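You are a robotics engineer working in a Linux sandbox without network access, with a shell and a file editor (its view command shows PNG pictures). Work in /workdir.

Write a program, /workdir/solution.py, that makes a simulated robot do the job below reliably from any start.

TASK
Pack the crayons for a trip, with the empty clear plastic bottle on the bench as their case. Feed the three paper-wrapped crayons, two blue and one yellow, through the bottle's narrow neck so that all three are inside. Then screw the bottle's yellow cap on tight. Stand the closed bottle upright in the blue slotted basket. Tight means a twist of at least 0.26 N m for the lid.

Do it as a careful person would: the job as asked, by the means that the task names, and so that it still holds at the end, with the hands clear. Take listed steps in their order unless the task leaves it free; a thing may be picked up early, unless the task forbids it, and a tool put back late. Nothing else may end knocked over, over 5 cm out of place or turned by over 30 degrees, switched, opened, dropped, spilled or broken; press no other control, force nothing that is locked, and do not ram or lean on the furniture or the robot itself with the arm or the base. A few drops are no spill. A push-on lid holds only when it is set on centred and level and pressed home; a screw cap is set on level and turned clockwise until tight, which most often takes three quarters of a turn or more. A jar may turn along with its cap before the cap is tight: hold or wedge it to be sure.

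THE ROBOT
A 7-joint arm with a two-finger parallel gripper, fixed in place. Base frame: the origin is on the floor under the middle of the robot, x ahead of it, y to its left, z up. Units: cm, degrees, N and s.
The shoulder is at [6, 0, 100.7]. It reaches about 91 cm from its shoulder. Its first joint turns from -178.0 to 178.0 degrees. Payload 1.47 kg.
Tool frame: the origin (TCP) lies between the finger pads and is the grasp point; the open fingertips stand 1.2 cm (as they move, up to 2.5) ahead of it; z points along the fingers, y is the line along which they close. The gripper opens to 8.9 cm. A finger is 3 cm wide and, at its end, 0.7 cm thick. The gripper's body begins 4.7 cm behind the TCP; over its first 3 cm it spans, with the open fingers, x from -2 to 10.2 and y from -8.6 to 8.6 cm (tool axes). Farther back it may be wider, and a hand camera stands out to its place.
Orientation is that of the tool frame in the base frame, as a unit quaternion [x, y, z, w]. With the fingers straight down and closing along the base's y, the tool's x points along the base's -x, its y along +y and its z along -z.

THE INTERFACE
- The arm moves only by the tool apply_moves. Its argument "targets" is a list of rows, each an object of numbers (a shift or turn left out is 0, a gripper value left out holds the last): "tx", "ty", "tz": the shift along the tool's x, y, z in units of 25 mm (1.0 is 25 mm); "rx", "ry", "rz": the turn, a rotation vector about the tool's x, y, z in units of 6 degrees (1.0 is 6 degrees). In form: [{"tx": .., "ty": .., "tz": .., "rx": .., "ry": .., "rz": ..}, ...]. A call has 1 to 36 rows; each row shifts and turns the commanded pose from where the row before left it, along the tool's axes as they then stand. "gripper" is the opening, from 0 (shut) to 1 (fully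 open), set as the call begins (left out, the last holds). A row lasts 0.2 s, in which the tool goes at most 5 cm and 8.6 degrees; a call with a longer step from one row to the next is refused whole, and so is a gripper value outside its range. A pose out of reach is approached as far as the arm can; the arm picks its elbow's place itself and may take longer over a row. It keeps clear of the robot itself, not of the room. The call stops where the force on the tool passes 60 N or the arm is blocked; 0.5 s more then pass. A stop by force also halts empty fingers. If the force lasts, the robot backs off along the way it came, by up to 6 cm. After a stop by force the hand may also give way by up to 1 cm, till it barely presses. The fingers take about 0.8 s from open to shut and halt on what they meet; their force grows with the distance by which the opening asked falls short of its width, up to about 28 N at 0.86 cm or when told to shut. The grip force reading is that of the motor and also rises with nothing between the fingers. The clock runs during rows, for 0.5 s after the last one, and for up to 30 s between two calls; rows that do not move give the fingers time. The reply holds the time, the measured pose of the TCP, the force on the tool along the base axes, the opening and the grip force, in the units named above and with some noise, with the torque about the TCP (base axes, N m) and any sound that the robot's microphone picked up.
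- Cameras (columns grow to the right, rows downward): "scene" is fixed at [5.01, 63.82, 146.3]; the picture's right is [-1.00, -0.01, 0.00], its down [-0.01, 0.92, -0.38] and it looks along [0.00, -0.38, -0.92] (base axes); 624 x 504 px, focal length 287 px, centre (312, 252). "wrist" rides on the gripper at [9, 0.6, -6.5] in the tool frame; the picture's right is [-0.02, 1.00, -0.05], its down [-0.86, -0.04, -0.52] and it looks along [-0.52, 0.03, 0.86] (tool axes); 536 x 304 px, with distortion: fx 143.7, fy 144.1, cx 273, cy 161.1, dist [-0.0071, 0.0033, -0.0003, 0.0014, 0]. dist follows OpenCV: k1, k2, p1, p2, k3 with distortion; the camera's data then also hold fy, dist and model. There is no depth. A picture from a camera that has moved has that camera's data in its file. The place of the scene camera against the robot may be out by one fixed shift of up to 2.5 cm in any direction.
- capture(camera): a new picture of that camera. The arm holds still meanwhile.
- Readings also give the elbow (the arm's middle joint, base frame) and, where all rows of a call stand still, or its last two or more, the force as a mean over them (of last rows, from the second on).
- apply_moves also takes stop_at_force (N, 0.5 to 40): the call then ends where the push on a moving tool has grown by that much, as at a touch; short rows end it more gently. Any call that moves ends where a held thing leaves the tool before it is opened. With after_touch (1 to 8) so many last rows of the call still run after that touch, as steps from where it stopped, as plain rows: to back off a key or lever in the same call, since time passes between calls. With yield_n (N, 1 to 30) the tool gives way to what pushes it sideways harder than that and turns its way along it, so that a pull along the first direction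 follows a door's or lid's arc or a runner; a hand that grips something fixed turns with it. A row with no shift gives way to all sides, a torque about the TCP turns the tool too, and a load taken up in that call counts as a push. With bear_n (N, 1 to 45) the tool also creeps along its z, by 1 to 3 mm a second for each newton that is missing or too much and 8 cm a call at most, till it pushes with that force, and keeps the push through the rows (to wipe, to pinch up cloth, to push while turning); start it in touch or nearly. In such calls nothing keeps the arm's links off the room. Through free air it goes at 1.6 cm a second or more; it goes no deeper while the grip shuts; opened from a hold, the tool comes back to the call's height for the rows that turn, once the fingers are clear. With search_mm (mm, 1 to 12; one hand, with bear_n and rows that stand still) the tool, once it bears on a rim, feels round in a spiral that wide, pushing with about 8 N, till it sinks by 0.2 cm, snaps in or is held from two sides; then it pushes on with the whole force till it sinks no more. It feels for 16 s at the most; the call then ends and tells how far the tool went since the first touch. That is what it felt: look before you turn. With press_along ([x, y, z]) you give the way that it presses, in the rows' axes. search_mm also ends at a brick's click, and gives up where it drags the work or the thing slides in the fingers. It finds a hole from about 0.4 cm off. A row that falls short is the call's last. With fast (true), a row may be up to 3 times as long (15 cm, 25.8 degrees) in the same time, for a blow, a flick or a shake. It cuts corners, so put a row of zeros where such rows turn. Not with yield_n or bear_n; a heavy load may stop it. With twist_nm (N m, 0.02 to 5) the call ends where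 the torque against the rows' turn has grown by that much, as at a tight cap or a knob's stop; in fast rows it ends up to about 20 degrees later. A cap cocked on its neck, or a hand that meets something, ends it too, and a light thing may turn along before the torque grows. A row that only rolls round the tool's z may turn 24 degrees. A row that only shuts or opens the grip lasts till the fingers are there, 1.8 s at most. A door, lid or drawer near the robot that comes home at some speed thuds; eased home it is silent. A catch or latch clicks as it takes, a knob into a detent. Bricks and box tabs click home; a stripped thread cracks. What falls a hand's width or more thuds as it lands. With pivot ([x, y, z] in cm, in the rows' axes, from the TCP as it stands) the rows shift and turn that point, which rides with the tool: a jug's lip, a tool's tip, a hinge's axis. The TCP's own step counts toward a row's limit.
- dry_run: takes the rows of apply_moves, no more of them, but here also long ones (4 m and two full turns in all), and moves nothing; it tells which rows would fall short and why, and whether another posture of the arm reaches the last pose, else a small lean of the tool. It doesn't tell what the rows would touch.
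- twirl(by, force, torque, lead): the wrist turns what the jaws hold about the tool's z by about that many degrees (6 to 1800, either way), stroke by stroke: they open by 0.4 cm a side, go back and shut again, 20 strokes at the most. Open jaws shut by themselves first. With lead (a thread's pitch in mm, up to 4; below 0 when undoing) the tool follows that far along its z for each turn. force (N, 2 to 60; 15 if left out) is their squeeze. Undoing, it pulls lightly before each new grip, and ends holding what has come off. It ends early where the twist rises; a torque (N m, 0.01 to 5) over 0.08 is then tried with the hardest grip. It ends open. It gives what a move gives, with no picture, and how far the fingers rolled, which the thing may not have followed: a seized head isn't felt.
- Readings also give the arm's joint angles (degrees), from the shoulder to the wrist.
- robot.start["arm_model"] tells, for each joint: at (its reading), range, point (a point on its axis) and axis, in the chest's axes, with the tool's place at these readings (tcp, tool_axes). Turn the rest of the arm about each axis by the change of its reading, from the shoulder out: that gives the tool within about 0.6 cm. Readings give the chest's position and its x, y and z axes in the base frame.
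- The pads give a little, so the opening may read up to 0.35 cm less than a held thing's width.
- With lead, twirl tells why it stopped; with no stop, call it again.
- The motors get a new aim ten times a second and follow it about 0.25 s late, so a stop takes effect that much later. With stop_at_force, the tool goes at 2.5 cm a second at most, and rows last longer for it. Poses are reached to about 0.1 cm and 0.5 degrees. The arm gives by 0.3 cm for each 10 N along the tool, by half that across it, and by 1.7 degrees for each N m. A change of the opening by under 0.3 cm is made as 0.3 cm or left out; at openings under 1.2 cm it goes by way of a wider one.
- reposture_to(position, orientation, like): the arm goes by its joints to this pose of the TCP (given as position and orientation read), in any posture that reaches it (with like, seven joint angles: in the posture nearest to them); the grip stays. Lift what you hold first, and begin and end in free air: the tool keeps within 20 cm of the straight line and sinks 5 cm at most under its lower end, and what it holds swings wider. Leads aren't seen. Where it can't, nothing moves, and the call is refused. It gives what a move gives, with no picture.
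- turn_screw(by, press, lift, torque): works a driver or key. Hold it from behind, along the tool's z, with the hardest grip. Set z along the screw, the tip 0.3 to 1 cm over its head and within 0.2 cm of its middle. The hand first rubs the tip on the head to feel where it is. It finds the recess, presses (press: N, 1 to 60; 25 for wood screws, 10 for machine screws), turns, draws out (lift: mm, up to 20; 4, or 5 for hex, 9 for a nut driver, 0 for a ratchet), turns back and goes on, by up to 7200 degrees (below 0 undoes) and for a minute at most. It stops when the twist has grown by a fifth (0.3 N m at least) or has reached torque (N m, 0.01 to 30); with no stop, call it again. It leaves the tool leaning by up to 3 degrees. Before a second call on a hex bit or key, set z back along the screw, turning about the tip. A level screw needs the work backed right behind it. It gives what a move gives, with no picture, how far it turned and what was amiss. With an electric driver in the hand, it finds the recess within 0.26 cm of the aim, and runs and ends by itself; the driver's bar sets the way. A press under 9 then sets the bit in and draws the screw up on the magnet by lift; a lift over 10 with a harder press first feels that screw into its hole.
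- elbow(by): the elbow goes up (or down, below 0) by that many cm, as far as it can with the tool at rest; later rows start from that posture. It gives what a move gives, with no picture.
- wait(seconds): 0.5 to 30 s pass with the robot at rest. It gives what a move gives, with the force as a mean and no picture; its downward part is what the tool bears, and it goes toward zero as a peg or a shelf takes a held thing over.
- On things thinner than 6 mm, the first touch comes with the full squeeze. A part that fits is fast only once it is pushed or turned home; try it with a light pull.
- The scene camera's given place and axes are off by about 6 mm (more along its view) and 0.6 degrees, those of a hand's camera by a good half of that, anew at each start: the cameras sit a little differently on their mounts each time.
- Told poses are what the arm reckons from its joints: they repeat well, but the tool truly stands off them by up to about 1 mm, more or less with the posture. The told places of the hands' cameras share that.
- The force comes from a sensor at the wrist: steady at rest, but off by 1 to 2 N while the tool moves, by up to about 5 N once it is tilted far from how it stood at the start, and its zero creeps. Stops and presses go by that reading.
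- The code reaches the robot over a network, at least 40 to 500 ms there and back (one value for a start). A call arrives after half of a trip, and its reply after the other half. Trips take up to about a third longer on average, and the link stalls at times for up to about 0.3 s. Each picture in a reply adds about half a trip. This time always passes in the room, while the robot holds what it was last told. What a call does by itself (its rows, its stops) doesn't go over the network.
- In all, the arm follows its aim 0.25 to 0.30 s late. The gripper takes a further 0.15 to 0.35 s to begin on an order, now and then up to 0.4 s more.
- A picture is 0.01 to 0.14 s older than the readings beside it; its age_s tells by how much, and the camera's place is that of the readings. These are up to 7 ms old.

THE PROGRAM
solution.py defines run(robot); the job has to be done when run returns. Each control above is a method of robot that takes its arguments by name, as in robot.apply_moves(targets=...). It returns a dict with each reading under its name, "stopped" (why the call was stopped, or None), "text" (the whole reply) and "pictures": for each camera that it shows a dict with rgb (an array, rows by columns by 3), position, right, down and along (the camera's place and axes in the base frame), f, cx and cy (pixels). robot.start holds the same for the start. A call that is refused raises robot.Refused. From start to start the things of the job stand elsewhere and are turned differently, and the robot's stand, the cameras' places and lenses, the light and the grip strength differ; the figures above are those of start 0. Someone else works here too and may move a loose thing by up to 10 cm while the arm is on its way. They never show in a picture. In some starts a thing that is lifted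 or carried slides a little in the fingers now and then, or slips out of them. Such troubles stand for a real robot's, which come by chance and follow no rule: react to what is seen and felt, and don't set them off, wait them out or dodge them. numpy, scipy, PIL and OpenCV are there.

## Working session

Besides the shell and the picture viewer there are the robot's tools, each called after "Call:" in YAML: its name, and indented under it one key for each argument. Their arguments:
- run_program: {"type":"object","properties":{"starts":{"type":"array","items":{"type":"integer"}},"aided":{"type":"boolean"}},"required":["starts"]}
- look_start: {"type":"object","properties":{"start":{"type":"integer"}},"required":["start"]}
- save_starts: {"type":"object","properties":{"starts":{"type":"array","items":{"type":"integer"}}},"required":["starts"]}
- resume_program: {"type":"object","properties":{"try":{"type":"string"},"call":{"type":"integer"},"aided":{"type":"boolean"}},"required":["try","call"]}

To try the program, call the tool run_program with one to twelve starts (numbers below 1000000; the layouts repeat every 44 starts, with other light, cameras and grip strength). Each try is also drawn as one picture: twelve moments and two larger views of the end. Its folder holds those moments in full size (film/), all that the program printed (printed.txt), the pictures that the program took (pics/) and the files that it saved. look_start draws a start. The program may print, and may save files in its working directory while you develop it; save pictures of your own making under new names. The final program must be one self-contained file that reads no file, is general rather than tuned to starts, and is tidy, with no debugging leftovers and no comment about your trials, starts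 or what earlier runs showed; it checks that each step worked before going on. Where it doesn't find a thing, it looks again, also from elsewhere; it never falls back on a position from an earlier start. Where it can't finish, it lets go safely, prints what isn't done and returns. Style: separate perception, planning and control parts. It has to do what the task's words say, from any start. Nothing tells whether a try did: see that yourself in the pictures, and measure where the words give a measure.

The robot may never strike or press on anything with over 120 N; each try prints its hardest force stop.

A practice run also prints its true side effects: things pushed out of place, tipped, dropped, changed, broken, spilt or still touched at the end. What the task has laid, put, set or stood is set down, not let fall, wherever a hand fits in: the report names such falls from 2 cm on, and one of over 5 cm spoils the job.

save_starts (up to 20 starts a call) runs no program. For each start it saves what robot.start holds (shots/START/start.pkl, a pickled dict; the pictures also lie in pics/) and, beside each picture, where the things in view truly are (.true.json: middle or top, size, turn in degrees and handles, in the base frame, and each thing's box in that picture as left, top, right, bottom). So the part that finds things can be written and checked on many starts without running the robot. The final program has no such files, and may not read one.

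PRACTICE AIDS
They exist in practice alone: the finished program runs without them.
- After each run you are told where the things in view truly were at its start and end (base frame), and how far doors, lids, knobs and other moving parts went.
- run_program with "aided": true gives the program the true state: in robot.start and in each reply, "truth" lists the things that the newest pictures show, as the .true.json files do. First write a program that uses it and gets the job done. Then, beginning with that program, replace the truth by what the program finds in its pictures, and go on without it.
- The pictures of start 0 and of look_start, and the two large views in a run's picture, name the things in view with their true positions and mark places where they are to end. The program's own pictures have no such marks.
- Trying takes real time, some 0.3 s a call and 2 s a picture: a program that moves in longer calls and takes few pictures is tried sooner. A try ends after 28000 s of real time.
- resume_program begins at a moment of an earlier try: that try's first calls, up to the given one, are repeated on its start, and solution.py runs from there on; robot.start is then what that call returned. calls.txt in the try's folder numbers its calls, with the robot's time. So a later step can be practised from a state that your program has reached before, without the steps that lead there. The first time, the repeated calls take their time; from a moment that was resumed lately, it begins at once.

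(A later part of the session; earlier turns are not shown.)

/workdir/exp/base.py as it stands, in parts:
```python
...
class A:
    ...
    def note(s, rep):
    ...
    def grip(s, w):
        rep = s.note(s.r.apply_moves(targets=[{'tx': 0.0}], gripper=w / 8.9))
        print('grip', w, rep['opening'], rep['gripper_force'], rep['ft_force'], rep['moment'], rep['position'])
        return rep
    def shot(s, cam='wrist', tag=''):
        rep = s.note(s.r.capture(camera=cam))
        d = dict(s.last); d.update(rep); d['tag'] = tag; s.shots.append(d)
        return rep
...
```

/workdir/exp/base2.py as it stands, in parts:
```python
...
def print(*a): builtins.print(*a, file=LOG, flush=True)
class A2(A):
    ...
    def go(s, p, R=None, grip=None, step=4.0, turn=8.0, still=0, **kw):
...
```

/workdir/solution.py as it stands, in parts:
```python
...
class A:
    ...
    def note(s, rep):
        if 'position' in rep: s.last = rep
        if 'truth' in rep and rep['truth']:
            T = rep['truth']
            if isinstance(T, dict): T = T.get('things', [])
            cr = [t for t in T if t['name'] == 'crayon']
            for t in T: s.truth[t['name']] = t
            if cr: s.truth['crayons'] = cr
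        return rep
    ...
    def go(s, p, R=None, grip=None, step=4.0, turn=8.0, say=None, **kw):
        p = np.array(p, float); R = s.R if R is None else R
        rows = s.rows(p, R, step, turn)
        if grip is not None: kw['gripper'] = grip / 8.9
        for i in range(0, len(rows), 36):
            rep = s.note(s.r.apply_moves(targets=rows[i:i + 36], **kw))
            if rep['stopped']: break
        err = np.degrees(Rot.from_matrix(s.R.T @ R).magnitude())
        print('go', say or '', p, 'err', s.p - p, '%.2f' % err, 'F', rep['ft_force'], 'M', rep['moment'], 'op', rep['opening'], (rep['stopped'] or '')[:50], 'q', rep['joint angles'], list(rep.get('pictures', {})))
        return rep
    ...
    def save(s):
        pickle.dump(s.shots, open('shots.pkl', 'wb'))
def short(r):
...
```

Call:
run_program:
  starts: [14,146,190,234,278,322,366,410,454,498,542,586]
  aided: true

```text
start 14: the program ran to its end; ended at 37 s after 23 calls; force stops 0; side effects: none; picture: runs/011_start14/film.png
truly, at the start (base frame, cm): crayon middle [21.2, 39.1, 75.6], turned 89.0 degrees; crayon middle [0.3, 54.6, 75.6], turned 3.0 degrees; crayon middle [8.2, 59.1, 75.6], turned -53.0 degrees; water bottle middle [17.5, 46.9, 85.8], turned -60.0 degrees; blue waste basket top [54.8, 30.7, 75.5], turned 45.0 degrees; waste basket middle [54.8, 30.7, 85.7], turned 45.0 degrees; lid middle [37.0, 37.4, 75.8], turned 40.0 degrees
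truly, at the end (base frame, cm): crayon middle [21.2, 39.1, 75.6], turned 89.0 degrees; crayon middle [0.3, 54.6, 75.6], turned 3.0 degrees; crayon middle [8.2, 59.1, 75.6], turned -53.0 degrees; water bottle middle [17.4, 46.9, 85.8], turned -156.0 degrees; blue waste basket top [54.8, 30.7, 75.5], turned 45.0 degrees; lid middle [37.0, 37.4, 75.8], turned 40.0 degrees; green basket's bag middle [23.8, 78.4, 89.0]; green basket's bag drawstring middle [24.0, 79.3, 89.3]; waste basket middle [24.0, 78.3, 85.7], turned 44.0 degrees; orange peel middle [23.9, 78.3, 83.2], turned 114.0 degrees; outer folded bag strip middle [39.2, 62.5, 76.4], its own corners [[27.4, 59.5, 75.2], [35.7, 50.8, 75.2], [43.4, 58.2, 75.2], [35.2, 66.9, 75.2]], 37% lying open; bin bag roll middle [40.7, 63.9, 77.1], turned -46.0 degrees; inner folded bag strip middle [40.7, 63.8, 76.8], its own corners [[35.2, 66.9, 75.2], [43.5, 58.3, 75.2], [45.1, 59.7, 75.3], [36.8, 68.4, 75.3]], 15% lying open; wad of stained kitchen paper middle [24.1, 78.5, 79.1], turned 129.0 degrees; paper ball middle [48.6, 50.0, 77.5], turned 3.0 degrees; waste basket middle [54.8, 30.7, 85.7], turned 45.0 degrees

start 146: the program ran to its end; ended at 36 s after 23 calls; force stops 0; side effects: none; picture: runs/011_start146/film.png
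truly, at the start (base frame, cm): crayon middle [21.2, 39.1, 75.6], turned 89.0 degrees; bottle top [17.5, 46.9, 75.6], turned -60.0 degrees; crayon middle [0.3, 54.6, 75.6], turned 3.0 degrees; crayon middle [8.2, 59.1, 75.6], turned -53.0 degrees; water bottle middle [17.5, 46.9, 85.8], turned -60.0 degrees; blue waste basket top [54.8, 30.7, 75.5], turned 45.0 degrees; waste basket middle [54.8, 30.7, 85.7], turned 45.0 degrees; lid middle [37.0, 37.4, 75.8], turned 40.0 degrees
truly, at the end (base frame, cm): crayon middle [21.2, 39.1, 75.6], turned 89.0 degrees; bottle top [17.4, 46.9, 75.6], turned -158.0 degrees; crayon middle [0.3, 54.6, 75.6], turned 3.0 degrees; crayon middle [8.2, 59.1, 75.6], turned -53.0 degrees; water bottle middle [17.5, 46.8, 85.8], turned -158.0 degrees; blue waste basket top [54.8, 30.7, 75.5], turned 45.0 degrees; lid middle [37.0, 37.4, 75.8], turned 40.0 degrees; green basket's bag middle [23.8, 78.4, 89.0]; green basket's bag drawstring middle [24.0, 79.3, 89.3]; waste basket middle [24.0, 78.3, 85.7], turned 44.0 degrees; outer folded bag strip middle [39.2, 62.5, 76.4], its own corners [[27.4, 59.5, 75.2], [35.7, 50.8, 75.2], [43.4, 58.2, 75.2], [35.2, 66.9, 75.2]], 37% lying open; bin bag roll middle [40.7, 63.9, 77.1], turned -46.0 degrees; inner folded bag strip middle [40.7, 63.8, 76.8], its own corners [[35.2, 66.9, 75.2], [43.5, 58.3, 75.2], [45.1, 59.7, 75.3], [36.8, 68.4, 75.3]], 15% lying open; wad of stained kitchen paper middle [24.1, 78.5, 79.1], turned 129.0 degrees; paper ball middle [48.6, 50.0, 77.5], turned 3.0 degrees; waste basket middle [54.8, 30.7, 85.7], turned 45.0 degrees

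start 190: the program ran to its end; ended at 37 s after 23 calls; force stops 0; side effects: none; picture: runs/011_start190/film.png
truly, at the start (base frame, cm): crayon middle [21.2, 39.1, 75.6], turned 89.0 degrees; bottle top [17.5, 46.9, 75.6], turned -60.0 degrees; crayon middle [0.3, 54.6, 75.6], turned 3.0 degrees; crayon middle [8.2, 59.1, 75.6], turned -53.0 degrees; water bottle middle [17.5, 46.9, 85.8], turned -60.0 degrees; blue waste basket top [54.8, 30.7, 75.5], turned 45.0 degrees; waste basket middle [54.8, 30.7, 85.7], turned 45.0 degrees
truly, at the end (base frame, cm): crayon middle [21.2, 39.1, 75.6], turned 89.0 degrees; bottle top [17.7, 46.9, 75.6], turned -156.0 degrees; crayon middle [0.3, 54.6, 75.6], turned 3.0 degrees; crayon middle [8.2, 59.1, 75.6], turned -53.0 degrees; water bottle middle [17.7, 46.9, 85.8], turned -156.0 degrees; blue waste basket top [54.8, 30.7, 75.5], turned 45.0 degrees; lid middle [37.0, 37.4, 75.8], turned 40.0 degrees; green basket's bag middle [23.8, 78.4, 89.0]; green basket's bag drawstring middle [24.0, 79.2, 89.3]; waste basket middle [24.0, 78.3, 85.7], turned 44.0 degrees; outer folded bag strip middle [39.3, 62.5, 76.4], its own corners [[27.4, 59.5, 75.2], [35.7, 50.8, 75.2], [43.5, 58.2, 75.2], [35.2, 66.9, 75.2]], 37% lying open; orange peel middle [23.9, 78.3, 83.2], turned 114.0 degrees; bin bag roll middle [40.7, 63.9, 77.1], turned -46.0 degrees; inner folded bag strip middle [40.7, 63.8, 76.8], its own corners [[35.2, 66.9, 75.2], [43.5, 58.3, 75.2], [45.1, 59.7, 75.3], [36.8, 68.4, 75.3]], 15% lying open; wad of stained kitchen paper middle [24.1, 78.4, 79.1], turned 129.0 degrees; paper ball middle [48.6, 50.0, 77.5], turned 3.0 degrees

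start 234: the program ran to its end; ended at 31 s after 23 calls; force stops 0; side effects: none; picture: runs/011_start234/film.png
truly, at the start (base frame, cm): crayon middle [21.2, 39.1, 75.6], turned 89.0 degrees; crayon middle [0.3, 54.6, 75.6], turned 3.0 degrees; crayon middle [8.2, 59.1, 75.6], turned -53.0 degrees; water bottle middle [17.5, 46.9, 85.8], turned -60.0 degrees; blue waste basket top [54.8, 30.7, 75.5], turned 45.0 degrees; green basket's bag middle [23.8, 78.4, 89.0]; green basket's bag drawstring middle [24.0, 79.3, 89.3]; waste basket middle [24.0, 78.3, 85.7], turned 44.0 degrees; lid middle [37.0, 37.4, 75.8], turned 40.0 degrees; orange peel middle [23.9, 78.3, 83.2], turned 114.0 degrees
truly, at the end (base frame, cm): crayon middle [21.2, 39.1, 75.6], turned 89.0 degrees; bottle top [17.4, 46.9, 75.6], turned -155.0 degrees; crayon middle [0.3, 54.6, 75.6], turned 3.0 degrees; crayon middle [8.2, 59.1, 75.6], turned -53.0 degrees; water bottle middle [17.4, 46.9, 85.8], turned -155.0 degrees; blue waste basket top [54.8, 30.7, 75.5], turned 45.0 degrees; lid middle [37.0, 37.4, 75.8], turned 40.0 degrees; green basket's bag middle [23.8, 78.4, 89.0]; green basket's bag drawstring middle [24.0, 79.3, 89.3]; waste basket middle [24.0, 78.3, 85.7], turned 44.0 degrees; orange peel middle [23.9, 78.3, 83.2], turned 114.0 degrees; outer folded bag strip middle [39.2, 62.5, 76.4], its own corners [[27.4, 59.5, 75.2], [35.7, 50.8, 75.2], [43.4, 58.2, 75.2], [35.2, 66.9, 75.2]], 37% lying open; bin bag roll middle [40.7, 63.9, 77.1], turned -46.0 degrees; inner folded bag strip middle [40.7, 63.8, 76.8], its own corners [[35.2, 66.9, 75.2], [43.5, 58.3, 75.2], [45.1, 59.7, 75.3], [36.8, 68.4, 75.3]], 15% lying open; wad of stained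 kitchen paper middle [24.1, 78.5, 79.1], turned 129.0 degrees; paper ball middle [48.6, 50.0, 77.5], turned 3.0 degrees

start 278: the program ran to its end; ended at 36 s after 23 calls; force stops 0; side effects: none; picture: runs/011_start278/film.png
truly, at the start (base frame, cm): crayon middle [21.2, 39.1, 75.6], turned 89.0 degrees; bottle top [17.5, 46.9, 75.6], turned -60.0 degrees; crayon middle [0.3, 54.6, 75.6], turned 3.0 degrees; crayon middle [8.2, 59.1, 75.6], turned -53.0 degrees; water bottle middle [17.5, 46.9, 85.8], turned -60.0 degrees; waste basket middle [54.8, 30.7, 85.7], turned 45.0 degrees; lid middle [37.0, 37.4, 75.8], turned 40.0 degrees
truly, at the end (base frame, cm): crayon middle [21.2, 39.1, 75.6], turned 89.0 degrees; bottle top [14.9, 50.9, 75.7], turned -159.0 degrees; crayon middle [0.3, 54.6, 75.6], turned 3.0 degrees; crayon middle [8.2, 59.1, 75.6], turned -53.0 degrees; water bottle middle [15.3, 50.3, 86.0], turned -159.0 degrees; lid middle [37.0, 37.4, 75.8], turned 40.0 degrees; green basket's bag middle [23.8, 78.4, 89.0]; green basket's bag drawstring middle [24.0, 79.2, 89.3]; waste basket middle [24.0, 78.3, 85.7], turned 44.0 degrees; outer folded bag strip middle [39.3, 62.5, 76.4], its own corners [[27.4, 59.5, 75.2], [35.7, 50.8, 75.2], [43.5, 58.2, 75.2], [35.2, 66.9, 75.2]], 37% lying open; bin bag roll middle [40.7, 63.9, 77.1], turned -46.0 degrees; inner folded bag strip middle [40.7, 63.8, 76.8], its own corners [[35.2, 66.9, 75.2], [43.5, 58.3, 75.2], [45.1, 59.7, 75.3], [36.8, 68.4, 75.3]], 15% lying open; wad of stained kitchen paper middle [24.1, 78.4, 79.1], turned 129.0 degrees; paper ball middle [48.6, 50.0, 77.5], turned 3.0 degrees; waste basket middle [54.8, 30.7, 85.7], turned 45.0 degrees

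start 322: the program ran to its end; ended at 40 s after 23 calls; force stops 0; side effects: none; picture: runs/011_start322/film.png
truly, at the start (base frame, cm): crayon middle [21.2, 39.1, 75.6], turned 89.0 degrees; bottle top [17.5, 46.9, 75.6], turned -60.0 degrees; crayon middle [0.3, 54.6, 75.6], turned 3.0 degrees; crayon middle [8.2, 59.1, 75.6], turned -53.0 degrees; water bottle middle [17.5, 46.9, 85.8], turned -60.0 degrees; blue waste basket top [54.8, 30.7, 75.5], turned 45.0 degrees
truly, at the end (base frame, cm): crayon middle [21.2, 39.1, 75.6], turned 89.0 degrees; crayon middle [0.3, 54.6, 75.6], turned 3.0 degrees; crayon middle [8.2, 59.1, 75.6], turned -53.0 degrees; water bottle middle [17.5, 46.9, 85.8], turned -155.0 degrees; blue waste basket top [54.8, 30.7, 75.5], turned 45.0 degrees; lid middle [37.0, 37.4, 75.8], turned 40.0 degrees; green basket's bag middle [23.8, 78.4, 89.0]; green basket's bag drawstring middle [24.0, 79.2, 89.3]; waste basket middle [24.0, 78.3, 85.7], turned 44.0 degrees; outer folded bag strip middle [39.3, 62.5, 76.4], its own corners [[27.4, 59.5, 75.2], [35.7, 50.8, 75.2], [43.5, 58.2, 75.2], [35.2, 66.9, 75.2]], 37% lying open; orange peel middle [23.9, 78.3, 83.2], turned 114.0 degrees; bin bag roll middle [40.7, 63.9, 77.1], turned -46.0 degrees; inner folded bag strip middle [40.7, 63.8, 76.8], its own corners [[35.2, 66.9, 75.2], [43.5, 58.3, 75.2], [45.1, 59.7, 75.3], [36.8, 68.4, 75.3]], 15% lying open; wad of stained kitchen paper middle [24.1, 78.4, 79.1], turned 129.0 degrees; paper ball middle [48.6, 50.0, 77.5], turned 3.0 degrees; waste basket middle [54.8, 30.7, 85.7], turned 45.0 degrees

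start 366: the program ran to its end; ended at 38 s after 23 calls; force stops 0; side effects: none; picture: runs/011_start366/film.png
truly, at the start (base frame, cm): crayon middle [21.2, 39.1, 75.6], turned 89.0 degrees; bottle top [17.5, 46.9, 75.6], turned -60.0 degrees; crayon middle [0.3, 54.6, 75.6], turned 3.0 degrees; crayon middle [8.2, 59.1, 75.6], turned -53.0 degrees; water bottle middle [17.5, 46.9, 85.8], turned -60.0 degrees; blue waste basket top [54.8, 30.7, 75.5], turned 45.0 degrees
truly, at the end (base frame, cm): crayon middle [21.2, 39.1, 75.6], turned 89.0 degrees; bottle top [17.2, 47.7, 75.6], turned -156.0 degrees; crayon middle [0.3, 54.6, 75.6], turned 3.0 degrees; crayon middle [8.2, 59.1, 75.6], turned -53.0 degrees; water bottle middle [17.2, 47.7, 85.8], turned -156.0 degrees; blue waste basket top [54.8, 30.7, 75.5], turned 45.0 degrees; lid middle [37.0, 37.4, 75.8], turned 40.0 degrees; green basket's bag middle [23.8, 78.4, 89.0]; green basket's bag drawstring middle [24.0, 79.3, 89.3]; waste basket middle [24.0, 78.3, 85.7], turned 44.0 degrees; outer folded bag strip middle [39.2, 62.5, 76.4], its own corners [[27.4, 59.5, 75.2], [35.7, 50.8, 75.2], [43.4, 58.2, 75.2], [35.2, 66.9, 75.2]], 37% lying open; orange peel middle [23.9, 78.3, 83.2], turned 114.0 degrees; bin bag roll middle [40.7, 63.9, 77.1], turned -46.0 degrees; inner folded bag strip middle [40.7, 63.8, 76.8], its own corners [[35.2, 66.9, 75.2], [43.5, 58.3, 75.2], [45.1, 59.7, 75.3], [36.8, 68.4, 75.3]], 15% lying open; wad of stained kitchen paper middle [24.1, 78.5, 79.1], turned 129.0 degrees; paper ball middle [48.6, 50.0, 77.5], turned 3.0 degrees

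start 410: the program ran to its end; ended at 31 s after 23 calls; force stops 0; side effects: none; picture: runs/011_start410/film.png
truly, at the start (base frame, cm): crayon middle [21.2, 39.1, 75.6], turned 89.0 degrees; crayon middle [0.3, 54.6, 75.6], turned 3.0 degrees; crayon middle [8.2, 59.1, 75.6], turned -53.0 degrees; water bottle middle [17.5, 46.9, 85.8], turned -60.0 degrees; blue waste basket top [54.8, 30.7, 75.5], turned 45.0 degrees
truly, at the end (base frame, cm): crayon middle [21.2, 39.1, 75.6], turned 89.0 degrees; bottle top [17.5, 46.8, 75.6], turned -155.0 degrees; crayon middle [0.3, 54.6, 75.6], turned 3.0 degrees; crayon middle [8.2, 59.1, 75.6], turned -53.0 degrees; water bottle middle [17.5, 46.8, 85.8], turned -155.0 degrees; blue waste basket top [54.8, 30.7, 75.5], turned 45.0 degrees; lid middle [37.0, 37.4, 75.8], turned 40.0 degrees; green basket's bag middle [23.8, 78.4, 89.0]; green basket's bag drawstring middle [24.0, 79.3, 89.3]; waste basket middle [24.0, 78.3, 85.7], turned 44.0 degrees; orange peel middle [23.9, 78.3, 83.2], turned 114.0 degrees; outer folded bag strip middle [39.2, 62.5, 76.4], its own corners [[27.4, 59.5, 75.2], [35.7, 50.8, 75.2], [43.4, 58.2, 75.2], [35.2, 66.9, 75.2]], 37% lying open; bin bag roll middle [40.7, 63.9, 77.1], turned -46.0 degrees; inner folded bag strip middle [40.7, 63.8, 76.8], its own corners [[35.2, 66.9, 75.2], [43.5, 58.3, 75.2], [45.1, 59.7, 75.3], [36.8, 68.4, 75.3]], 15% lying open; wad of stained kitchen paper middle [24.1, 78.5, 79.1], turned 129.0 degrees; paper ball middle [48.6, 50.0, 77.5], turned 3.0 degrees

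start 454: the program ran to its end; ended at 36 s after 23 calls; force stops 0; side effects: none; picture: runs/011_start454/film.png
truly, at the start (base frame, cm): crayon middle [21.2, 39.1, 75.6], turned 89.0 degrees; bottle top [17.5, 46.9, 75.6], turned -60.0 degrees; crayon middle [0.3, 54.6, 75.6], turned 3.0 degrees; crayon middle [8.2, 59.1, 75.6], turned -53.0 degrees; water bottle middle [17.5, 46.9, 85.8], turned -60.0 degrees; blue waste basket top [54.8, 30.7, 75.5], turned 45.0 degrees; green basket's bag middle [23.8, 78.4, 89.0]; green basket's bag drawstring middle [24.0, 79.3, 89.3]; lid middle [37.0, 37.4, 75.8], turned 40.0 degrees
truly, at the end (base frame, cm): crayon middle [21.6, 38.5, 75.6], turned 80.0 degrees; bottle top [19.4, 44.4, 75.7], turned -157.0 degrees; crayon middle [0.3, 54.6, 75.6], turned 3.0 degrees; crayon middle [8.2, 59.1, 75.6], turned -53.0 degrees; water bottle middle [19.8, 44.4, 85.9], turned -157.0 degrees; blue waste basket top [54.8, 30.7, 75.5], turned 45.0 degrees; lid middle [37.0, 37.4, 75.8], turned 40.0 degrees; green basket's bag middle [23.8, 78.4, 89.0]; green basket's bag drawstring middle [24.0, 79.3, 89.3]; waste basket middle [24.0, 78.3, 85.7], turned 44.0 degrees; orange peel middle [23.9, 78.3, 83.2], turned 114.0 degrees; outer folded bag strip middle [39.2, 62.5, 76.4], its own corners [[27.4, 59.5, 75.2], [35.7, 50.8, 75.2], [43.4, 58.2, 75.2], [35.2, 66.9, 75.2]], 37% lying open; bin bag roll middle [40.7, 63.9, 77.1], turned -46.0 degrees; inner folded bag strip middle [40.7, 63.8, 76.8], its own corners [[35.2, 66.9, 75.2], [43.5, 58.3, 75.2], [45.1, 59.7, 75.3], [36.8, 68.4, 75.3]], 15% lying open; wad of stained kitchen paper middle [24.1, 78.5, 79.1], turned 129.0 degrees; paper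 ball middle [48.6, 50.0, 77.5], turned 3.0 degrees

start 498: the program ran to its end; ended at 32 s after 23 calls; force stops 0; side effects: none; picture: runs/011_start498/film.png
truly, at the start (base frame, cm): crayon middle [21.2, 39.1, 75.6], turned 89.0 degrees; crayon middle [0.3, 54.6, 75.6], turned 3.0 degrees; crayon middle [8.2, 59.1, 75.6], turned -53.0 degrees; water bottle middle [17.5, 46.9, 85.8], turned -60.0 degrees; blue waste basket top [54.8, 30.7, 75.5], turned 45.0 degrees; lid middle [37.0, 37.4, 75.8], turned 40.0 degrees
truly, at the end (base frame, cm): crayon middle [21.2, 39.1, 75.6], turned 89.0 degrees; bottle top [17.5, 46.8, 75.6], turned -156.0 degrees; crayon middle [0.3, 54.6, 75.6], turned 3.0 degrees; crayon middle [8.2, 59.1, 75.6], turned -53.0 degrees; water bottle middle [17.4, 46.8, 85.8], turned -156.0 degrees; blue waste basket top [54.8, 30.7, 75.5], turned 45.0 degrees; lid middle [37.0, 37.4, 75.8], turned 40.0 degrees; green basket's bag middle [23.8, 78.4, 89.0]; green basket's bag drawstring middle [24.0, 79.2, 89.3]; waste basket middle [24.0, 78.3, 85.7], turned 44.0 degrees; orange peel middle [23.9, 78.3, 83.2], turned 114.0 degrees; outer folded bag strip middle [39.3, 62.5, 76.4], its own corners [[27.4, 59.5, 75.2], [35.7, 50.8, 75.2], [43.5, 58.2, 75.2], [35.2, 66.9, 75.2]], 37% lying open; bin bag roll middle [40.7, 63.9, 77.1], turned -46.0 degrees; inner folded bag strip middle [40.7, 63.8, 76.8], its own corners [[35.2, 66.9, 75.2], [43.5, 58.3, 75.2], [45.1, 59.7, 75.3], [36.8, 68.4, 75.3]], 15% lying open; wad of stained kitchen paper middle [24.1, 78.4, 79.1], turned 129.0 degrees; paper ball middle [48.6, 50.0, 77.5], turned 3.0 degrees

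start 542: the program ran to its end; ended at 38 s after 23 calls; force stops 0; side effects: none; picture: runs/011_start542/film.png
truly, at the start (base frame, cm): crayon middle [21.2, 39.1, 75.6], turned 89.0 degrees; bottle top [17.5, 46.9, 75.6], turned -60.0 degrees; crayon middle [0.3, 54.6, 75.6], turned 3.0 degrees; crayon middle [8.2, 59.1, 75.6], turned -53.0 degrees; water bottle middle [17.5, 46.9, 85.8], turned -60.0 degrees; blue waste basket top [54.8, 30.7, 75.5], turned 45.0 degrees; waste basket middle [54.8, 30.7, 85.7], turned 45.0 degrees; lid middle [37.0, 37.4, 75.8], turned 40.0 degrees
truly, at the end (base frame, cm): crayon middle [21.2, 39.1, 75.6], turned 89.0 degrees; crayon middle [0.3, 54.6, 75.6], turned 3.0 degrees; crayon middle [8.2, 59.1, 75.6], turned -53.0 degrees; water bottle middle [15.1, 50.2, 86.0], turned -159.0 degrees; blue waste basket top [54.8, 30.7, 75.5], turned 45.0 degrees; lid middle [37.0, 37.4, 75.8], turned 40.0 degrees; green basket's bag middle [23.8, 78.4, 89.0]; green basket's bag drawstring middle [24.0, 79.3, 89.3]; waste basket middle [24.0, 78.3, 85.7], turned 44.0 degrees; outer folded bag strip middle [39.2, 62.5, 76.4], its own corners [[27.4, 59.5, 75.2], [35.7, 50.8, 75.2], [43.4, 58.2, 75.2], [35.2, 66.9, 75.2]], 37% lying open; bin bag roll middle [40.7, 63.9, 77.1], turned -46.0 degrees; inner folded bag strip middle [40.7, 63.8, 76.8], its own corners [[35.2, 66.9, 75.2], [43.5, 58.3, 75.2], [45.1, 59.7, 75.3], [36.8, 68.4, 75.3]], 15% lying open; paper ball middle [48.6, 50.0, 77.5], turned 3.0 degrees; waste basket middle [54.8, 30.7, 85.7], turned 45.0 degrees

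start 586: the program ran to its end; ended at 33 s after 23 calls; force stops 0; side effects: none; picture: runs/011_start586/film.png
truly, at the start (base frame, cm): crayon middle [21.2, 39.1, 75.6], turned 89.0 degrees; bottle top [17.5, 46.9, 75.6], turned -60.0 degrees; crayon middle [0.3, 54.6, 75.6], turned 3.0 degrees; crayon middle [8.2, 59.1, 75.6], turned -53.0 degrees; water bottle middle [17.5, 46.9, 85.8], turned -60.0 degrees; blue waste basket top [54.8, 30.7, 75.5], turned 45.0 degrees
truly, at the end (base frame, cm): crayon middle [21.2, 39.1, 75.6], turned 89.0 degrees; bottle top [17.1, 47.5, 75.6], turned -157.0 degrees; crayon middle [0.3, 54.6, 75.6], turned 3.0 degrees; crayon middle [8.2, 59.1, 75.6], turned -53.0 degrees; water bottle middle [17.1, 47.6, 85.8], turned -157.0 degrees; lid middle [37.0, 37.4, 75.8], turned 40.0 degrees; green basket's bag middle [23.8, 78.4, 89.0]; green basket's bag drawstring middle [24.0, 79.3, 89.3]; waste basket middle [24.0, 78.3, 85.7], turned 44.0 degrees; outer folded bag strip middle [39.2, 62.5, 76.4], its own corners [[27.4, 59.5, 75.2], [35.7, 50.8, 75.2], [43.4, 58.2, 75.2], [35.2, 66.9, 75.2]], 37% lying open; orange peel middle [23.9, 78.3, 83.2], turned 114.0 degrees; bin bag roll middle [40.7, 63.9, 77.1], turned -46.0 degrees; inner folded bag strip middle [40.7, 63.8, 76.8], its own corners [[35.2, 66.9, 75.2], [43.5, 58.3, 75.2], [45.1, 59.7, 75.3], [36.8, 68.4, 75.3]], 15% lying open; wad of stained kitchen paper middle [24.1, 78.5, 79.1], turned 129.0 degrees; paper ball middle [48.6, 50.0, 77.5], turned 3.0 degrees; waste basket middle [54.8, 30.7, 85.7], turned 45.0 degrees
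```

```bash
cd /workdir; for d in runs/011_*; do echo $d $(grep spin $d/log.txt | sed 's/.*k \([-0-9.]*\) .*/\1/'); done; cat runs/011_start14/log.txt runs/011_start278/log.txt; grep -h grip runs/011_start{454,542,366,586}/log.txt
```

```text
runs/011_start14 0.0037 0.0028 0.0031 0.0041 0.0041 0.0045 0.0044 0.0042
runs/011_start146 0.0049 0.0058 0.0047 0.0047 0.0054 0.0051 0.0062 0.0054
runs/011_start190 0.0065 0.0067 0.0065 0.0051 0.0058 0.0066 0.0051 0.0069
runs/011_start234 0.0082 0.0076 0.0070 0.0075 0.0066 0.0074 0.0044 0.0059
runs/011_start278 0.0076 0.0075 0.0079 0.0071 0.0060 0.0081 0.0084 0.0074
runs/011_start322 0.0048 0.0054 0.0094 0.0025 0.0053 0.0046 0.0049 0.0078
runs/011_start366 0.0020 0.0033 0.0064 0.0056 0.0047 0.0029 0.0066 0.0047
runs/011_start410 0.0037 0.0066 0.0059 0.0074 0.0073 0.0079 0.0059 0.0055
runs/011_start454 0.0057 0.0060 0.0049 0.0060 0.0049 0.0060 0.0058 0.0063
runs/011_start498 0.0076 0.0062 0.0065 0.0082 0.0078 0.0071 0.0068 0.0057
runs/011_start542 0.0051 0.0086 0.0093 0.0074 0.0087 0.0087 0.0100 0.0083
runs/011_start586 0.0054 0.0051 0.0051 0.0051 0.0058 0.0048 0.0055 0.0047
grip 0 2.57 27.9 [0.0, -0.1, 0.0] [0.02, 0.01, 0.0] [17.49, 46.82, 97.68]
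press8 p [17.58 47.01 97.68] tilt [-0.15 -0.06] cmd [-0.08 -0.11 -0.58] F [ 0.  -1.1  9.1] M [-0.15  0.15  0.01] cop [-1.65  1.14] k 0.0011 2.57 27.5
press16 p [17.4  46.93 97.68] tilt [0.35 0.47] cmd [-0.04 -0.22 -1.02] F [ 0.1  0.  15.2] M [-0.12  0.21  0.02] cop [-1.53 -0.79] k 0.0013 2.57 27.3
press30 p [17.55 46.98 97.66] tilt [0.19 0.67] cmd [-0.13 -0.52 -1.99] F [-0.4 -1.5 29.6] M [-0.05  0.09  0.  ] cop [0.01 1.  ] k 0.0000 2.57 27.3
press30 p [17.56 46.98 97.66] tilt [0.24 0.52] cmd [-0.19 -0.61 -2.02] F [ 0.2  0.5 28.7] M [0.09 0.04 0.01] cop [-0.3  -0.09] k 0.0003 2.57 28.4
spin p [17.45 46.94 97.65] tilt [0.31 0.08] cmd [-0.08 -0.57 -2.01] F [-0.1 -0.8 29.8] M [-0.08  0.09  0.11] cop [-0.22  0.35] k 0.0037 2.57 27.6
spin p [17.44 46.95 97.64] tilt [ 0.41 -0.02] cmd [-0.07 -0.58 -2.  ] F [ 0.   1.4 28.9] M [-0.05  0.14  0.08] cop [-0.48 -1.29] k 0.0028 2.57 28.0
spin p [17.45 46.95 97.64] tilt [0.4 0.1] cmd [-0.08 -0.58 -2.  ] F [ 0.4  1.1 28.8] M [-0.09  0.04  0.09] cop [-0.46 -1.19] k 0.0031 2.57 28.3
spin p [17.48 46.95 97.64] tilt [ 0.32 -0.02] cmd [-0.11 -0.58 -2.  ] F [-0.7 -1.3 29.4] M [0.09 0.01 0.12] cop [0.52 1.33] k 0.0041 2.57 28.1
spin p [17.49 46.92 97.63] tilt [0.44 0.17] cmd [-0.12 -0.55 -1.99] F [ 0.  -1.2 29.4] M [-0.07  0.09  0.12] cop [-0.31  0.7 ] k 0.0041 2.57 28.3
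spin p [17.45 46.93 97.63] tilt [0.46 0.12] cmd [-0.08 -0.56 -1.99] F [ 0.8 -0.1 29.1] M [-0.03  0.01  0.13] cop [-0.67 -0.02] k 0.0045 2.57 27.6
spin p [17.45 46.96 97.62] tilt [0.47 0.08] cmd [-0.08 -0.59 -1.98] F [-0.1 -0.4 29.3] M [-0.1   0.05  0.13] cop [-0.09 -0.03] k 0.0044 2.57 28.1
spin p [17.47 46.93 97.62] tilt [0.47 0.03] cmd [-0.1  -0.56 -1.98] F [ 0.3  0.  28.4] M [ 0.15 -0.01  0.12] cop [-0.21  0.53] k 0.0042 2.57 28.1
grip 5 4.96 0.1 [0.1, 0.0, 0.0] [-0.01, 0.02, 0.0] [17.37, 46.88, 97.71]
grip 0 2.56 28.4 [-0.2, -0.1, 1.2] [0.0, -0.04, 0.01] [17.48, 46.87, 97.69]
press8 p [17.47 47.   97.7 ] tilt [ 0.06 -0.15] cmd [ 0.03 -0.1  -0.6 ] F [-0.4 -2.1 10.2] M [-0.13  0.17  0.02] cop [-0.76  3.48] k 0.0020 2.56 27.9
press16 p [17.5  46.95 97.69] tilt [0.04 0.36] cmd [ 0.05 -0.21 -0.93] F [-0.9 -2.  14.4] M [-0.14  0.14  0.02] cop [0.47 2.24] k 0.0014 2.56 28.2
press30 p [17.53 46.93 97.63] tilt [-0.03  1.02] cmd [ 0.07 -0.46 -1.88] F [-2.9 -2.3 28. ] M [-0.05  0.03  0.07] cop [2.29 1.72] k 0.0025 2.56 28.0
press30 p [17.49 46.98 97.56] tilt [-0.06  0.15] cmd [ 0.08 -0.57 -1.94] F [-2.3 -0.8 27.7] M [-0.04  0.14 -0.01] cop [1.41 0.52] k -0.0004 2.52 27.5
spin p [17.67 47.   97.56] tilt [0.02 0.26] cmd [-0.1  -0.59 -1.94] F [-0.6  0.1 27.7] M [0.01 0.2  0.21] cop [-0.22 -0.05] k 0.0076 2.52 27.5
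spin p [17.68 46.97 97.55] tilt [0.16 0.02] cmd [-0.11 -0.56 -1.93] F [-0.6 -1.7 28. ] M [0.09 0.01 0.21] cop [0.46 1.72] k 0.0075 2.56 28.1
spin p [17.63 46.95 97.55] tilt [0.32 0.17] cmd [-0.06 -0.54 -1.93] F [-0.1  0.7 28. ] M [-0.05  0.2   0.22] cop [-0.63 -0.76] k 0.0079 2.56 27.7
spin p [17.62 46.99 97.55] tilt [0.25 0.06] cmd [-0.05 -0.58 -1.93] F [ 0.2 -0.2 28. ] M [0.   0.17 0.2 ] cop [-0.77  0.17] k 0.0071 2.56 27.9
spin p [17.72 46.93 97.54] tilt [0.35 0.1 ] cmd [-0.15 -0.52 -1.92] F [ 1.1 -1.2 28.2] M [-0.03  0.12  0.17] cop [-1.33  0.88] k 0.0060 2.56 27.9
spin p [17.64 46.97 97.54] tilt [ 0.31 -0.09] cmd [-0.07 -0.56 -1.92] F [ 0.5  0.5 27.1] M [0.03 0.03 0.22] cop [-0.54 -0.32] k 0.0081 2.56 27.8
spin p [17.68 46.99 97.54] tilt [ 0.41 -0.08] cmd [-0.11 -0.58 -1.92] F [-0.2 -0.1 27.3] M [-0.01  0.05  0.23] cop [-0.01  0.05] k 0.0084 2.56 27.7
spin p [17.67 46.99 97.54] tilt [ 0.4  -0.12] cmd [-0.1  -0.58 -1.92] F [-0.1  0.9 27. ] M [-0.06  0.12  0.2 ] cop [-0.36 -0.99] k 0.0074 2.56 28.1
grip 5 4.96 0.0 [0.6, -0.5, 0.0] [0.07, 0.08, 0.0] [17.64, 46.95, 97.74]
grip 0 2.57 28.3 [-0.2, -0.4, 0.0] [0.05, -0.04, 0.0] [17.54, 46.91, 97.69]
grip 5 4.97 0.0 [0.0, 0.1, 0.0] [-0.02, 0.0, 0.0] [17.6, 46.93, 97.68]
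grip 0 2.55 27.6 [0.1, -0.2, 0.2] [0.03, 0.02, 0.01] [17.44, 46.83, 97.71]
grip 5 4.96 0.0 [0.0, -0.2, 0.0] [0.04, 0.0, 0.01] [17.59, 46.97, 97.73]
grip 0 2.57 28.0 [0.2, 0.1, 0.2] [-0.01, 0.03, 0.0] [17.44, 46.93, 97.7]
grip 5 4.96 0.0 [-0.3, 0.4, -0.1] [-0.07, -0.04, 0.0] [17.84, 46.94, 97.72]
grip 0 2.56 28.0 [0.2, 0.1, 0.2] [-0.02, 0.02, 0.0] [17.46, 46.84, 97.69]
grip 5 4.96 0.0 [-0.1, 0.4, -0.1] [-0.07, -0.03, 0.0] [17.55, 46.82, 97.71]
```

View /workdir/runs/011_start278/film.png

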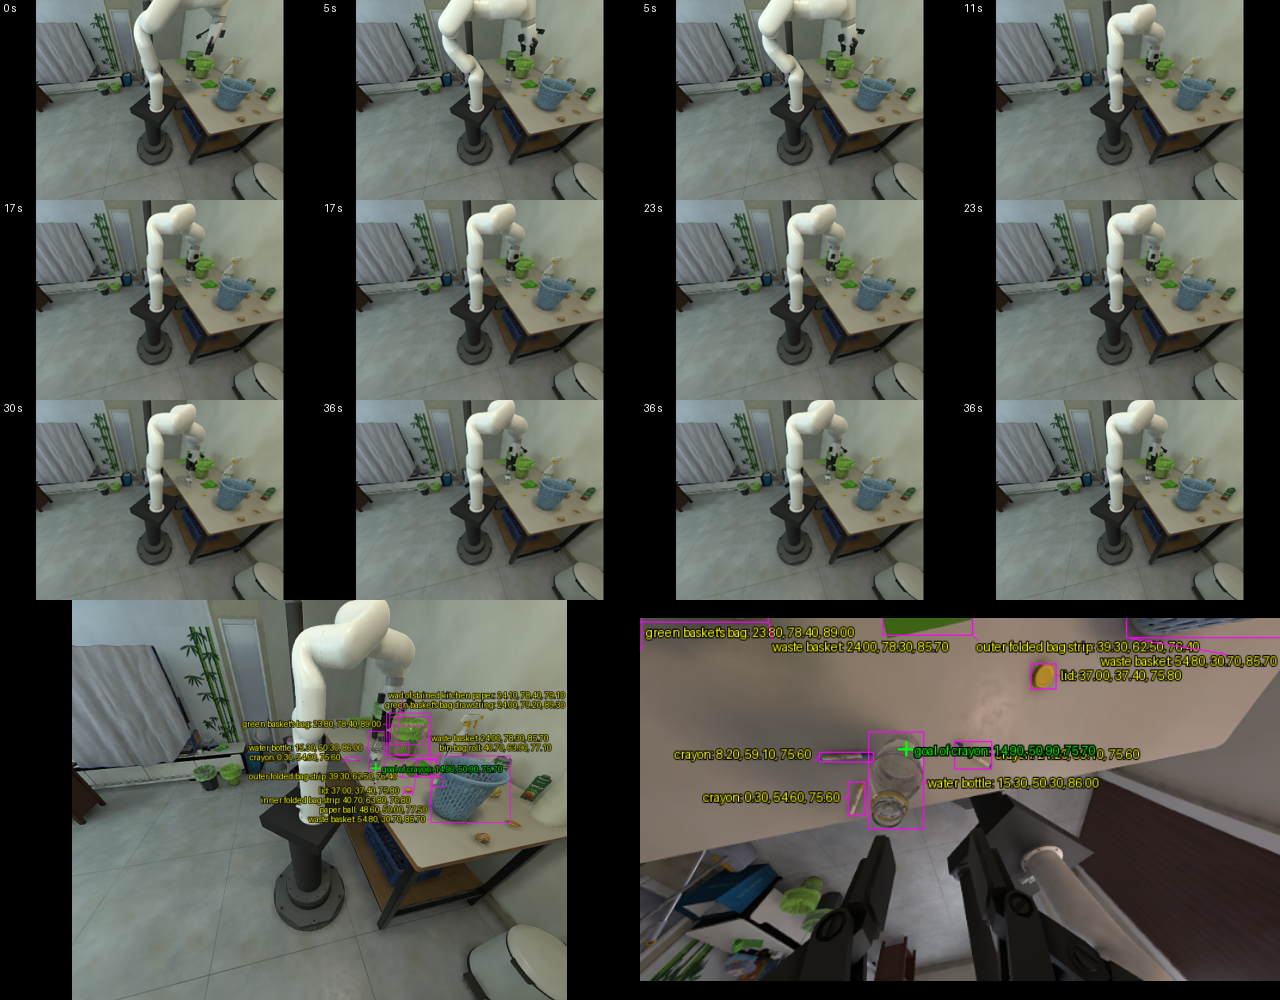

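```bash
cd /workdir; tail -5 runs/011_start278/calls.txt; cat > exp/e7.py <<'E'
def st(a):
    a.shot(); b = a.truth['water bottle']; print('  t', a.last['time'], b['centre'], b['yaw'], b['tilt'], b['foot_top_z'])
def body(a, robot):
    st(a); a.grip(5); st(a); st(a); st(a); st(a); a.go(a.p + [0, 0, 5])
    for i in range(8): st(a); a.note(robot.wait(seconds=0.5))
E
cat exp/base.py exp/base2.py exp/e7.py > solution.py
```

```text
19 29.7 s apply_moves
20 31.4 s apply_moves
21 33.2 s apply_moves
22 34.6 s apply_moves
23 35.8 s apply_moves
```

Call:
resume_program:
  try: "011_start278"
  call: 21
  aided: true

```text
start 278: the program ran to its end; ended at 50 s after 23 calls; force stops 0; side effects: none; picture: runs/012_start278/film.png
truly, at the start (base frame, cm): crayon middle [21.2, 39.1, 75.6], turned 89.0 degrees; bottle top [17.5, 46.9, 75.6], turned -60.0 degrees; crayon middle [0.3, 54.6, 75.6], turned 3.0 degrees; crayon middle [8.2, 59.1, 75.6], turned -53.0 degrees; water bottle middle [17.5, 46.9, 85.8], turned -60.0 degrees; waste basket middle [54.8, 30.7, 85.7], turned 45.0 degrees; lid middle [37.0, 37.4, 75.8], turned 40.0 degrees
truly, at the end (base frame, cm): crayon middle [21.2, 39.1, 75.6], turned 89.0 degrees; bottle top [14.8, 51.0, 75.6], turned -159.0 degrees; crayon middle [0.3, 54.6, 75.6], turned 3.0 degrees; crayon middle [8.2, 59.1, 75.6], turned -53.0 degrees; water bottle middle [14.8, 51.0, 85.8], turned -159.0 degrees; lid middle [37.0, 37.4, 75.8], turned 40.0 degrees; green basket's bag middle [23.8, 78.4, 89.0]; green basket's bag drawstring middle [24.0, 79.2, 89.3]; waste basket middle [24.0, 78.3, 85.7], turned 44.0 degrees; outer folded bag strip middle [39.3, 62.5, 76.4], its own corners [[27.4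, 59.5, 75.2], [35.7, 50.8, 75.2], [43.5, 58.2, 75.2], [35.2, 66.9, 75.2]], 37% lying open; bin bag roll middle [40.7, 63.9, 77.1], turned -46.0 degrees; inner folded bag strip middle [40.7, 63.8, 76.8], its own corners [[35.2, 66.9, 75.2], [43.5, 58.3, 75.2], [45.1, 59.7, 75.3], [36.8, 68.4, 75.3]], 15% lying open; wad of stained kitchen paper middle [24.1, 78.4, 79.1], turned 129.0 degrees; paper ball middle [48.6, 50.0, 77.5], turned 3.0 degrees; waste basket middle [54.8, 30.7, 85.7], turned 45.0 degrees
```

```bash
cd /workdir; cat runs/012*/log.txt
```

```text
  t 33.2 [17.6, 47.0, 86.0] -157.0 0 [75.4, 96.7]
grip 5 4.96 0.0 [0.3, -0.4, 0.0] [0.05, 0.04, -0.01] [17.64, 46.98, 97.72]
  t 34.9 [15.9, 49.3, 86.1] -159.0 10 [74.9, 97.2]
  t 34.9 [15.9, 49.3, 86.1] -159.0 10 [74.9, 97.2]
  t 34.9 [15.9, 49.3, 86.1] -159.0 10 [74.9, 97.2]
  t 34.9 [15.9, 49.3, 86.1] -159.0 10 [74.9, 97.2]
  t 37.5 [15.2, 50.6, 85.9] -159.0 2 [75.1, 96.7]
  t 39.1 [15.0, 50.9, 85.9] -159.0 1 [75.1, 96.6]
  t 40.7 [15.0, 50.9, 85.9] -159.0 1 [75.1, 96.6]
  t 42.3 [14.8, 50.9, 85.8] -159.0 0 [75.2, 96.5]
  t 43.9 [14.8, 51.0, 85.8] -159.0 0 [75.2, 96.5]
  t 45.4 [14.8, 51.0, 85.8] -159.0 0 [75.2, 96.5]
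  t 47.1 [14.8, 51.0, 85.8] -159.0 0 [75.2, 96.5]
  t 48.6 [14.8, 51.0, 85.8] -159.0 0 [75.2, 96.5]
```

```bash
cd /workdir; mkdir -p src
cat > src/a_head.py <<'E'
"""Pack three crayons into a bottle, screw its cap on tight and stand it in the blue basket.

The program has four parts: perception (pictures to places), planning (places to poses),
control (poses to robot calls) and the job, which joins them and checks every step.
Units are cm, degrees, N and N m; places are in the base frame unless said otherwise.
"""
from dataclasses import dataclass
from functools import cached_property
from itertools import product

import cv2
import numpy as np
from scipy import ndimage, optimize
from scipy.spatial.transform import Rotation

# Usual sizes of the things; their places and the heights that matter are measured.
BENCH_HEIGHT = 76.0
CRAYON_LENGTH, CRAYON_RADIUS = 9.2, 0.4
CAP_RADIUS, CAP_HEIGHT = 1.58, 1.3
BOTTLE_RADIUS, BOTTLE_HEIGHT = 3.2, 21.3
BASKET_FOOT_RADIUS, BASKET_RIM_RADIUS, BASKET_HEIGHT = 7.0, 10.35, 21.0

# The hand.
FULL_OPENING = 8.9
FINGER_REACH, FINGER_HALF_WIDTH = 2.5, 1.5

UP = np.array([0.0, 0.0, 1.0])


# ======================================================================================
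# Geometry
# ======================================================================================

def turn(axis, degrees):
    return Rotation.from_euler(axis, degrees, degrees=True).as_matrix()


def heading(degrees):
    return np.array([np.cos(np.radians(degrees)), np.sin(np.radians(degrees)), 0.0])


def bearing(vector):
    return float(np.degrees(np.arctan2(vector[1], vector[0])))


def flat_distance(a, b):
    return np.linalg.norm(np.asarray(a)[..., :2] - np.asarray(b)[..., :2], axis=-1)


def at_height(point, z):
    return np.array([point[0], point[1], z])


def hand_axes(yaw, pitch=0.0):
    """Fingers down with the camera toward yaw; pitch swings the fingers to the camera's side."""
    return turn("z", yaw) @ np.diag([1.0, -1.0, -1.0]) @ turn("y", pitch)


@dataclass(frozen=True)
class Pose:
    position: np.ndarray
    axes: np.ndarray

    def shifted(self, shift):
        return Pose(self.position + shift, self.axes)

    def to_base(self, points):
        return self.position + np.asarray(points) @ self.axes.T

    def to_tool(self, points):
        return (np.asarray(points) - self.position) @ self.axes

    @staticmethod
    def placing(tool_point, place, axes):
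        """The pose with these axes that brings a point of the tool frame to a place."""
        return Pose(place - axes @ tool_point, axes)


E
cat > src/c1_kin.py <<'E'
# ======================================================================================
# Planning
# ======================================================================================

class Kinematics:
    """Forward and inverse kinematics of the arm, for many postures at once."""

    def __init__(self, start):
        model = start["arm_model"]
        chest, axes = np.array(start["chest position"]), np.array(start["chest axes"])
        self.rest = np.array(model["at"])
        self.low, self.high = np.array(model["range"]).T + [[6.0], [-6.0]]
        self.points = chest + np.array(model["point"]) @ axes
        self.axes = np.array(model["axis"]) @ axes
        self.tool = Pose(chest + np.array(model["tcp"]) @ axes,
                         (np.array(model["tool_axes"]) @ axes).T)
        self.shoulder = self.points[0]

    def forward(self, postures):
        """The tool's position and axes, and a point on each joint's axis and that axis."""
        angles = np.radians(np.atleast_2d(postures) - self.rest)
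        rotation, shift = Rotation.identity(len(angles)), np.zeros((len(angles), 3))
        points, axes = [], []
        for angle, point, axis in zip(angles.T, self.points, self.axes):
            points.append(rotation.apply(point) + shift)
            axes.append(rotation.apply(axis))
            rotation = rotation * Rotation.from_rotvec(angle[:, None] * axis)
            shift = points[-1] - rotation.apply(point)
        return (rotation.apply(self.tool.position) + shift, rotation.as_matrix() @ self.tool.axes,
                np.stack(points, 1), np.stack(axes, 1))

    def solve(self, poses, seeds=None):
        """Postures for the poses, elbow up unless seeds say otherwise, and which are reached."""
        places = np.array([pose.position for pose in poses])
        frames = np.array([pose.axes for pose in poses])
        postures = self._elbow_up(places, frames) if seeds is None else np.array(seeds, float)
        home = postures.copy()
        for step in range(40):
            place, frame, points, axes = self.forward(postures)
            twist = Rotation.from_matrix(frames @ frame.transpose(0, 2, 1)).as_rotvec()
            error = np.hstack([(places - place) / 30, twist])
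            jacobian = np.concatenate([np.cross(axes, place[:, None] - points) / 30, axes], 2)
            pull = np.radians(home - postures) * [0, 0, 1, 0, 0.3, 0, 0] * (0.3 if step < 25 else 0)
            rest = error - np.einsum("nji,nj->ni", jacobian, pull)
            gram = jacobian.transpose(0, 2, 1) @ jacobian + 0.003 * np.eye(6)
            change = np.degrees(pull + (jacobian @ np.linalg.solve(gram, rest[..., None]))[..., 0])
            change /= np.maximum(1, np.abs(change).max(1, keepdims=True) / 20)
            postures[:, :6] = np.clip(postures + change, self.low, self.high)[:, :6]
            postures[:, 6] += change[:, 6]
        if seeds is None:
            postures[:, 6] = (postures[:, 6] + 180) % 360 - 180
        reached = ((np.linalg.norm(error, axis=1) < 0.005)
                   & (postures[:, 6] > self.low[6]) & (postures[:, 6] < self.high[6]))
        return postures, reached

    def _elbow_up(self, places, frames):
        wrists = places - 25 * frames[:, :, 2] - self.shoulder
        postures = np.tile([0.0, 10.0, 0.0, 95.0, 0.0, 70.0, 0.0], (len(places), 1))
        postures[:, 0] = np.degrees(np.arctan2(wrists[:, 1], wrists[:, 0]))
        left = Rotation.from_matrix(self.forward(postures)[1].transpose(0, 2, 1) @ frames).as_quat()
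        postures[:, 6] = np.degrees(2 * np.arctan2(left[:, 2], left[:, 3]))
        return postures


E
cat > exp/dev0.py <<'E'
import pickle, builtins
np.set_printoptions(precision=2, suppress=True, linewidth=170)
LOG = open('log.txt', 'w')
def log(*a): builtins.print(*a, file=LOG, flush=True)
def run(robot):
    K = Kinematics(robot.start); shots = [dict(robot.start, tag='start')]; truth = {}
    last = [robot.start]
    def go(pose):
        q, ok = K.solve([pose])
        try:
            r = robot.reposture_to(position=pose.position.tolist(), orientation=Rotation.from_matrix(pose.axes).as_quat().tolist(), like=q[0].tolist())
        except robot.Refused as e:
            log('refused', e, q, ok); return False
        last[0] = r; log(r['time'], ok, q[0], np.array(r['joint angles']), np.array(r['position']) - pose.position, r['stopped']); return True
    def shot(tag, cam='wrist'):
        r = robot.capture(camera=cam); shots.append(dict(last[0], **r, tag=tag) if False else {**last[0], **r, 'tag': tag})
        for t in r['truth']: truth[t['name']] = t
    for r, pitch, azs in ((36, 20, range(110, -21, -26)), (62, 30, range(-20, 113, 22))):
        for az in azs:
            if go(Pose(at_height(K.shoulder + r * heading(az), 107), hand_axes(az, pitch))): shot('survey')
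    shot('scene', 'scene')
    B = np.array(truth['water bottle']['centre']); zt = truth['water bottle']['foot_top_z'][1]
    az = bearing(B - K.shoulder)
    for dy, pitch, h in ((-110, 0, 4), (0, 0, 4), (110, 0, 4), (110, -25, 5), (-70, -25, 5)):
        if go(Pose(at_height(B, zt + h), hand_axes(az + dy, pitch))): shot('neck')
    shot('scene', 'scene')
    go(Pose(at_height(B, zt + 12), hand_axes(az)))
    go(Pose(at_height(K.shoulder + 45 * heading(-50), 112), hand_axes(40, 0)))
    pickle.dump(shots, open('shots.pkl', 'wb'))
E
cat src/a_head.py src/c1_kin.py exp/dev0.py > solution.py
```

```text
(no output)
```

Call:
run_program:
  starts: [2,17]
  aided: true

```text
start 2: the program ran to its end; ended at 46 s after 40 calls; force stops 0; side effects: none; picture: runs/013_start2/film.png
truly, at the start (base frame, cm): crayon middle [16.4, 60.7, 76.9], turned 114.0 degrees; bottle top [30.4, 42.4, 76.9], turned -90.0 degrees; crayon middle [48.4, 72.0, 76.9], turned 121.0 degrees; water bottle middle [30.4, 42.4, 87.1], turned -90.0 degrees; blue waste basket top [60.3, 35.4, 76.8], turned 55.0 degrees
truly, at the end (base frame, cm): bottle top [30.4, 42.4, 76.9], turned -90.0 degrees; water bottle middle [30.4, 42.4, 87.1], turned -90.0 degrees; blue waste basket top [60.3, 35.4, 76.8], turned 55.0 degrees

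start 17: the program ran to its end; ended at 50 s after 40 calls; force stops 0; side effects: none; picture: runs/013_start17/film.png
truly, at the start (base frame, cm): crayon middle [16.1, 45.9, 76.0], turned 88.0 degrees; crayon middle [8.6, 78.8, 76.0], turned -168.0 degrees; crayon middle [31.2, 52.3, 76.0], turned -75.0 degrees; water bottle middle [26.7, 41.2, 86.3], turned 78.0 degrees; blue waste basket top [60.3, 38.5, 76.0], turned 132.0 degrees
truly, at the end (base frame, cm): crayon middle [16.1, 45.9, 76.0], turned 88.0 degrees; crayon middle [8.6, 78.8, 76.0], turned -168.0 degrees; crayon middle [31.2, 52.3, 76.0], turned -75.0 degrees; water bottle middle [26.7, 41.2, 86.3], turned 78.0 degrees
```

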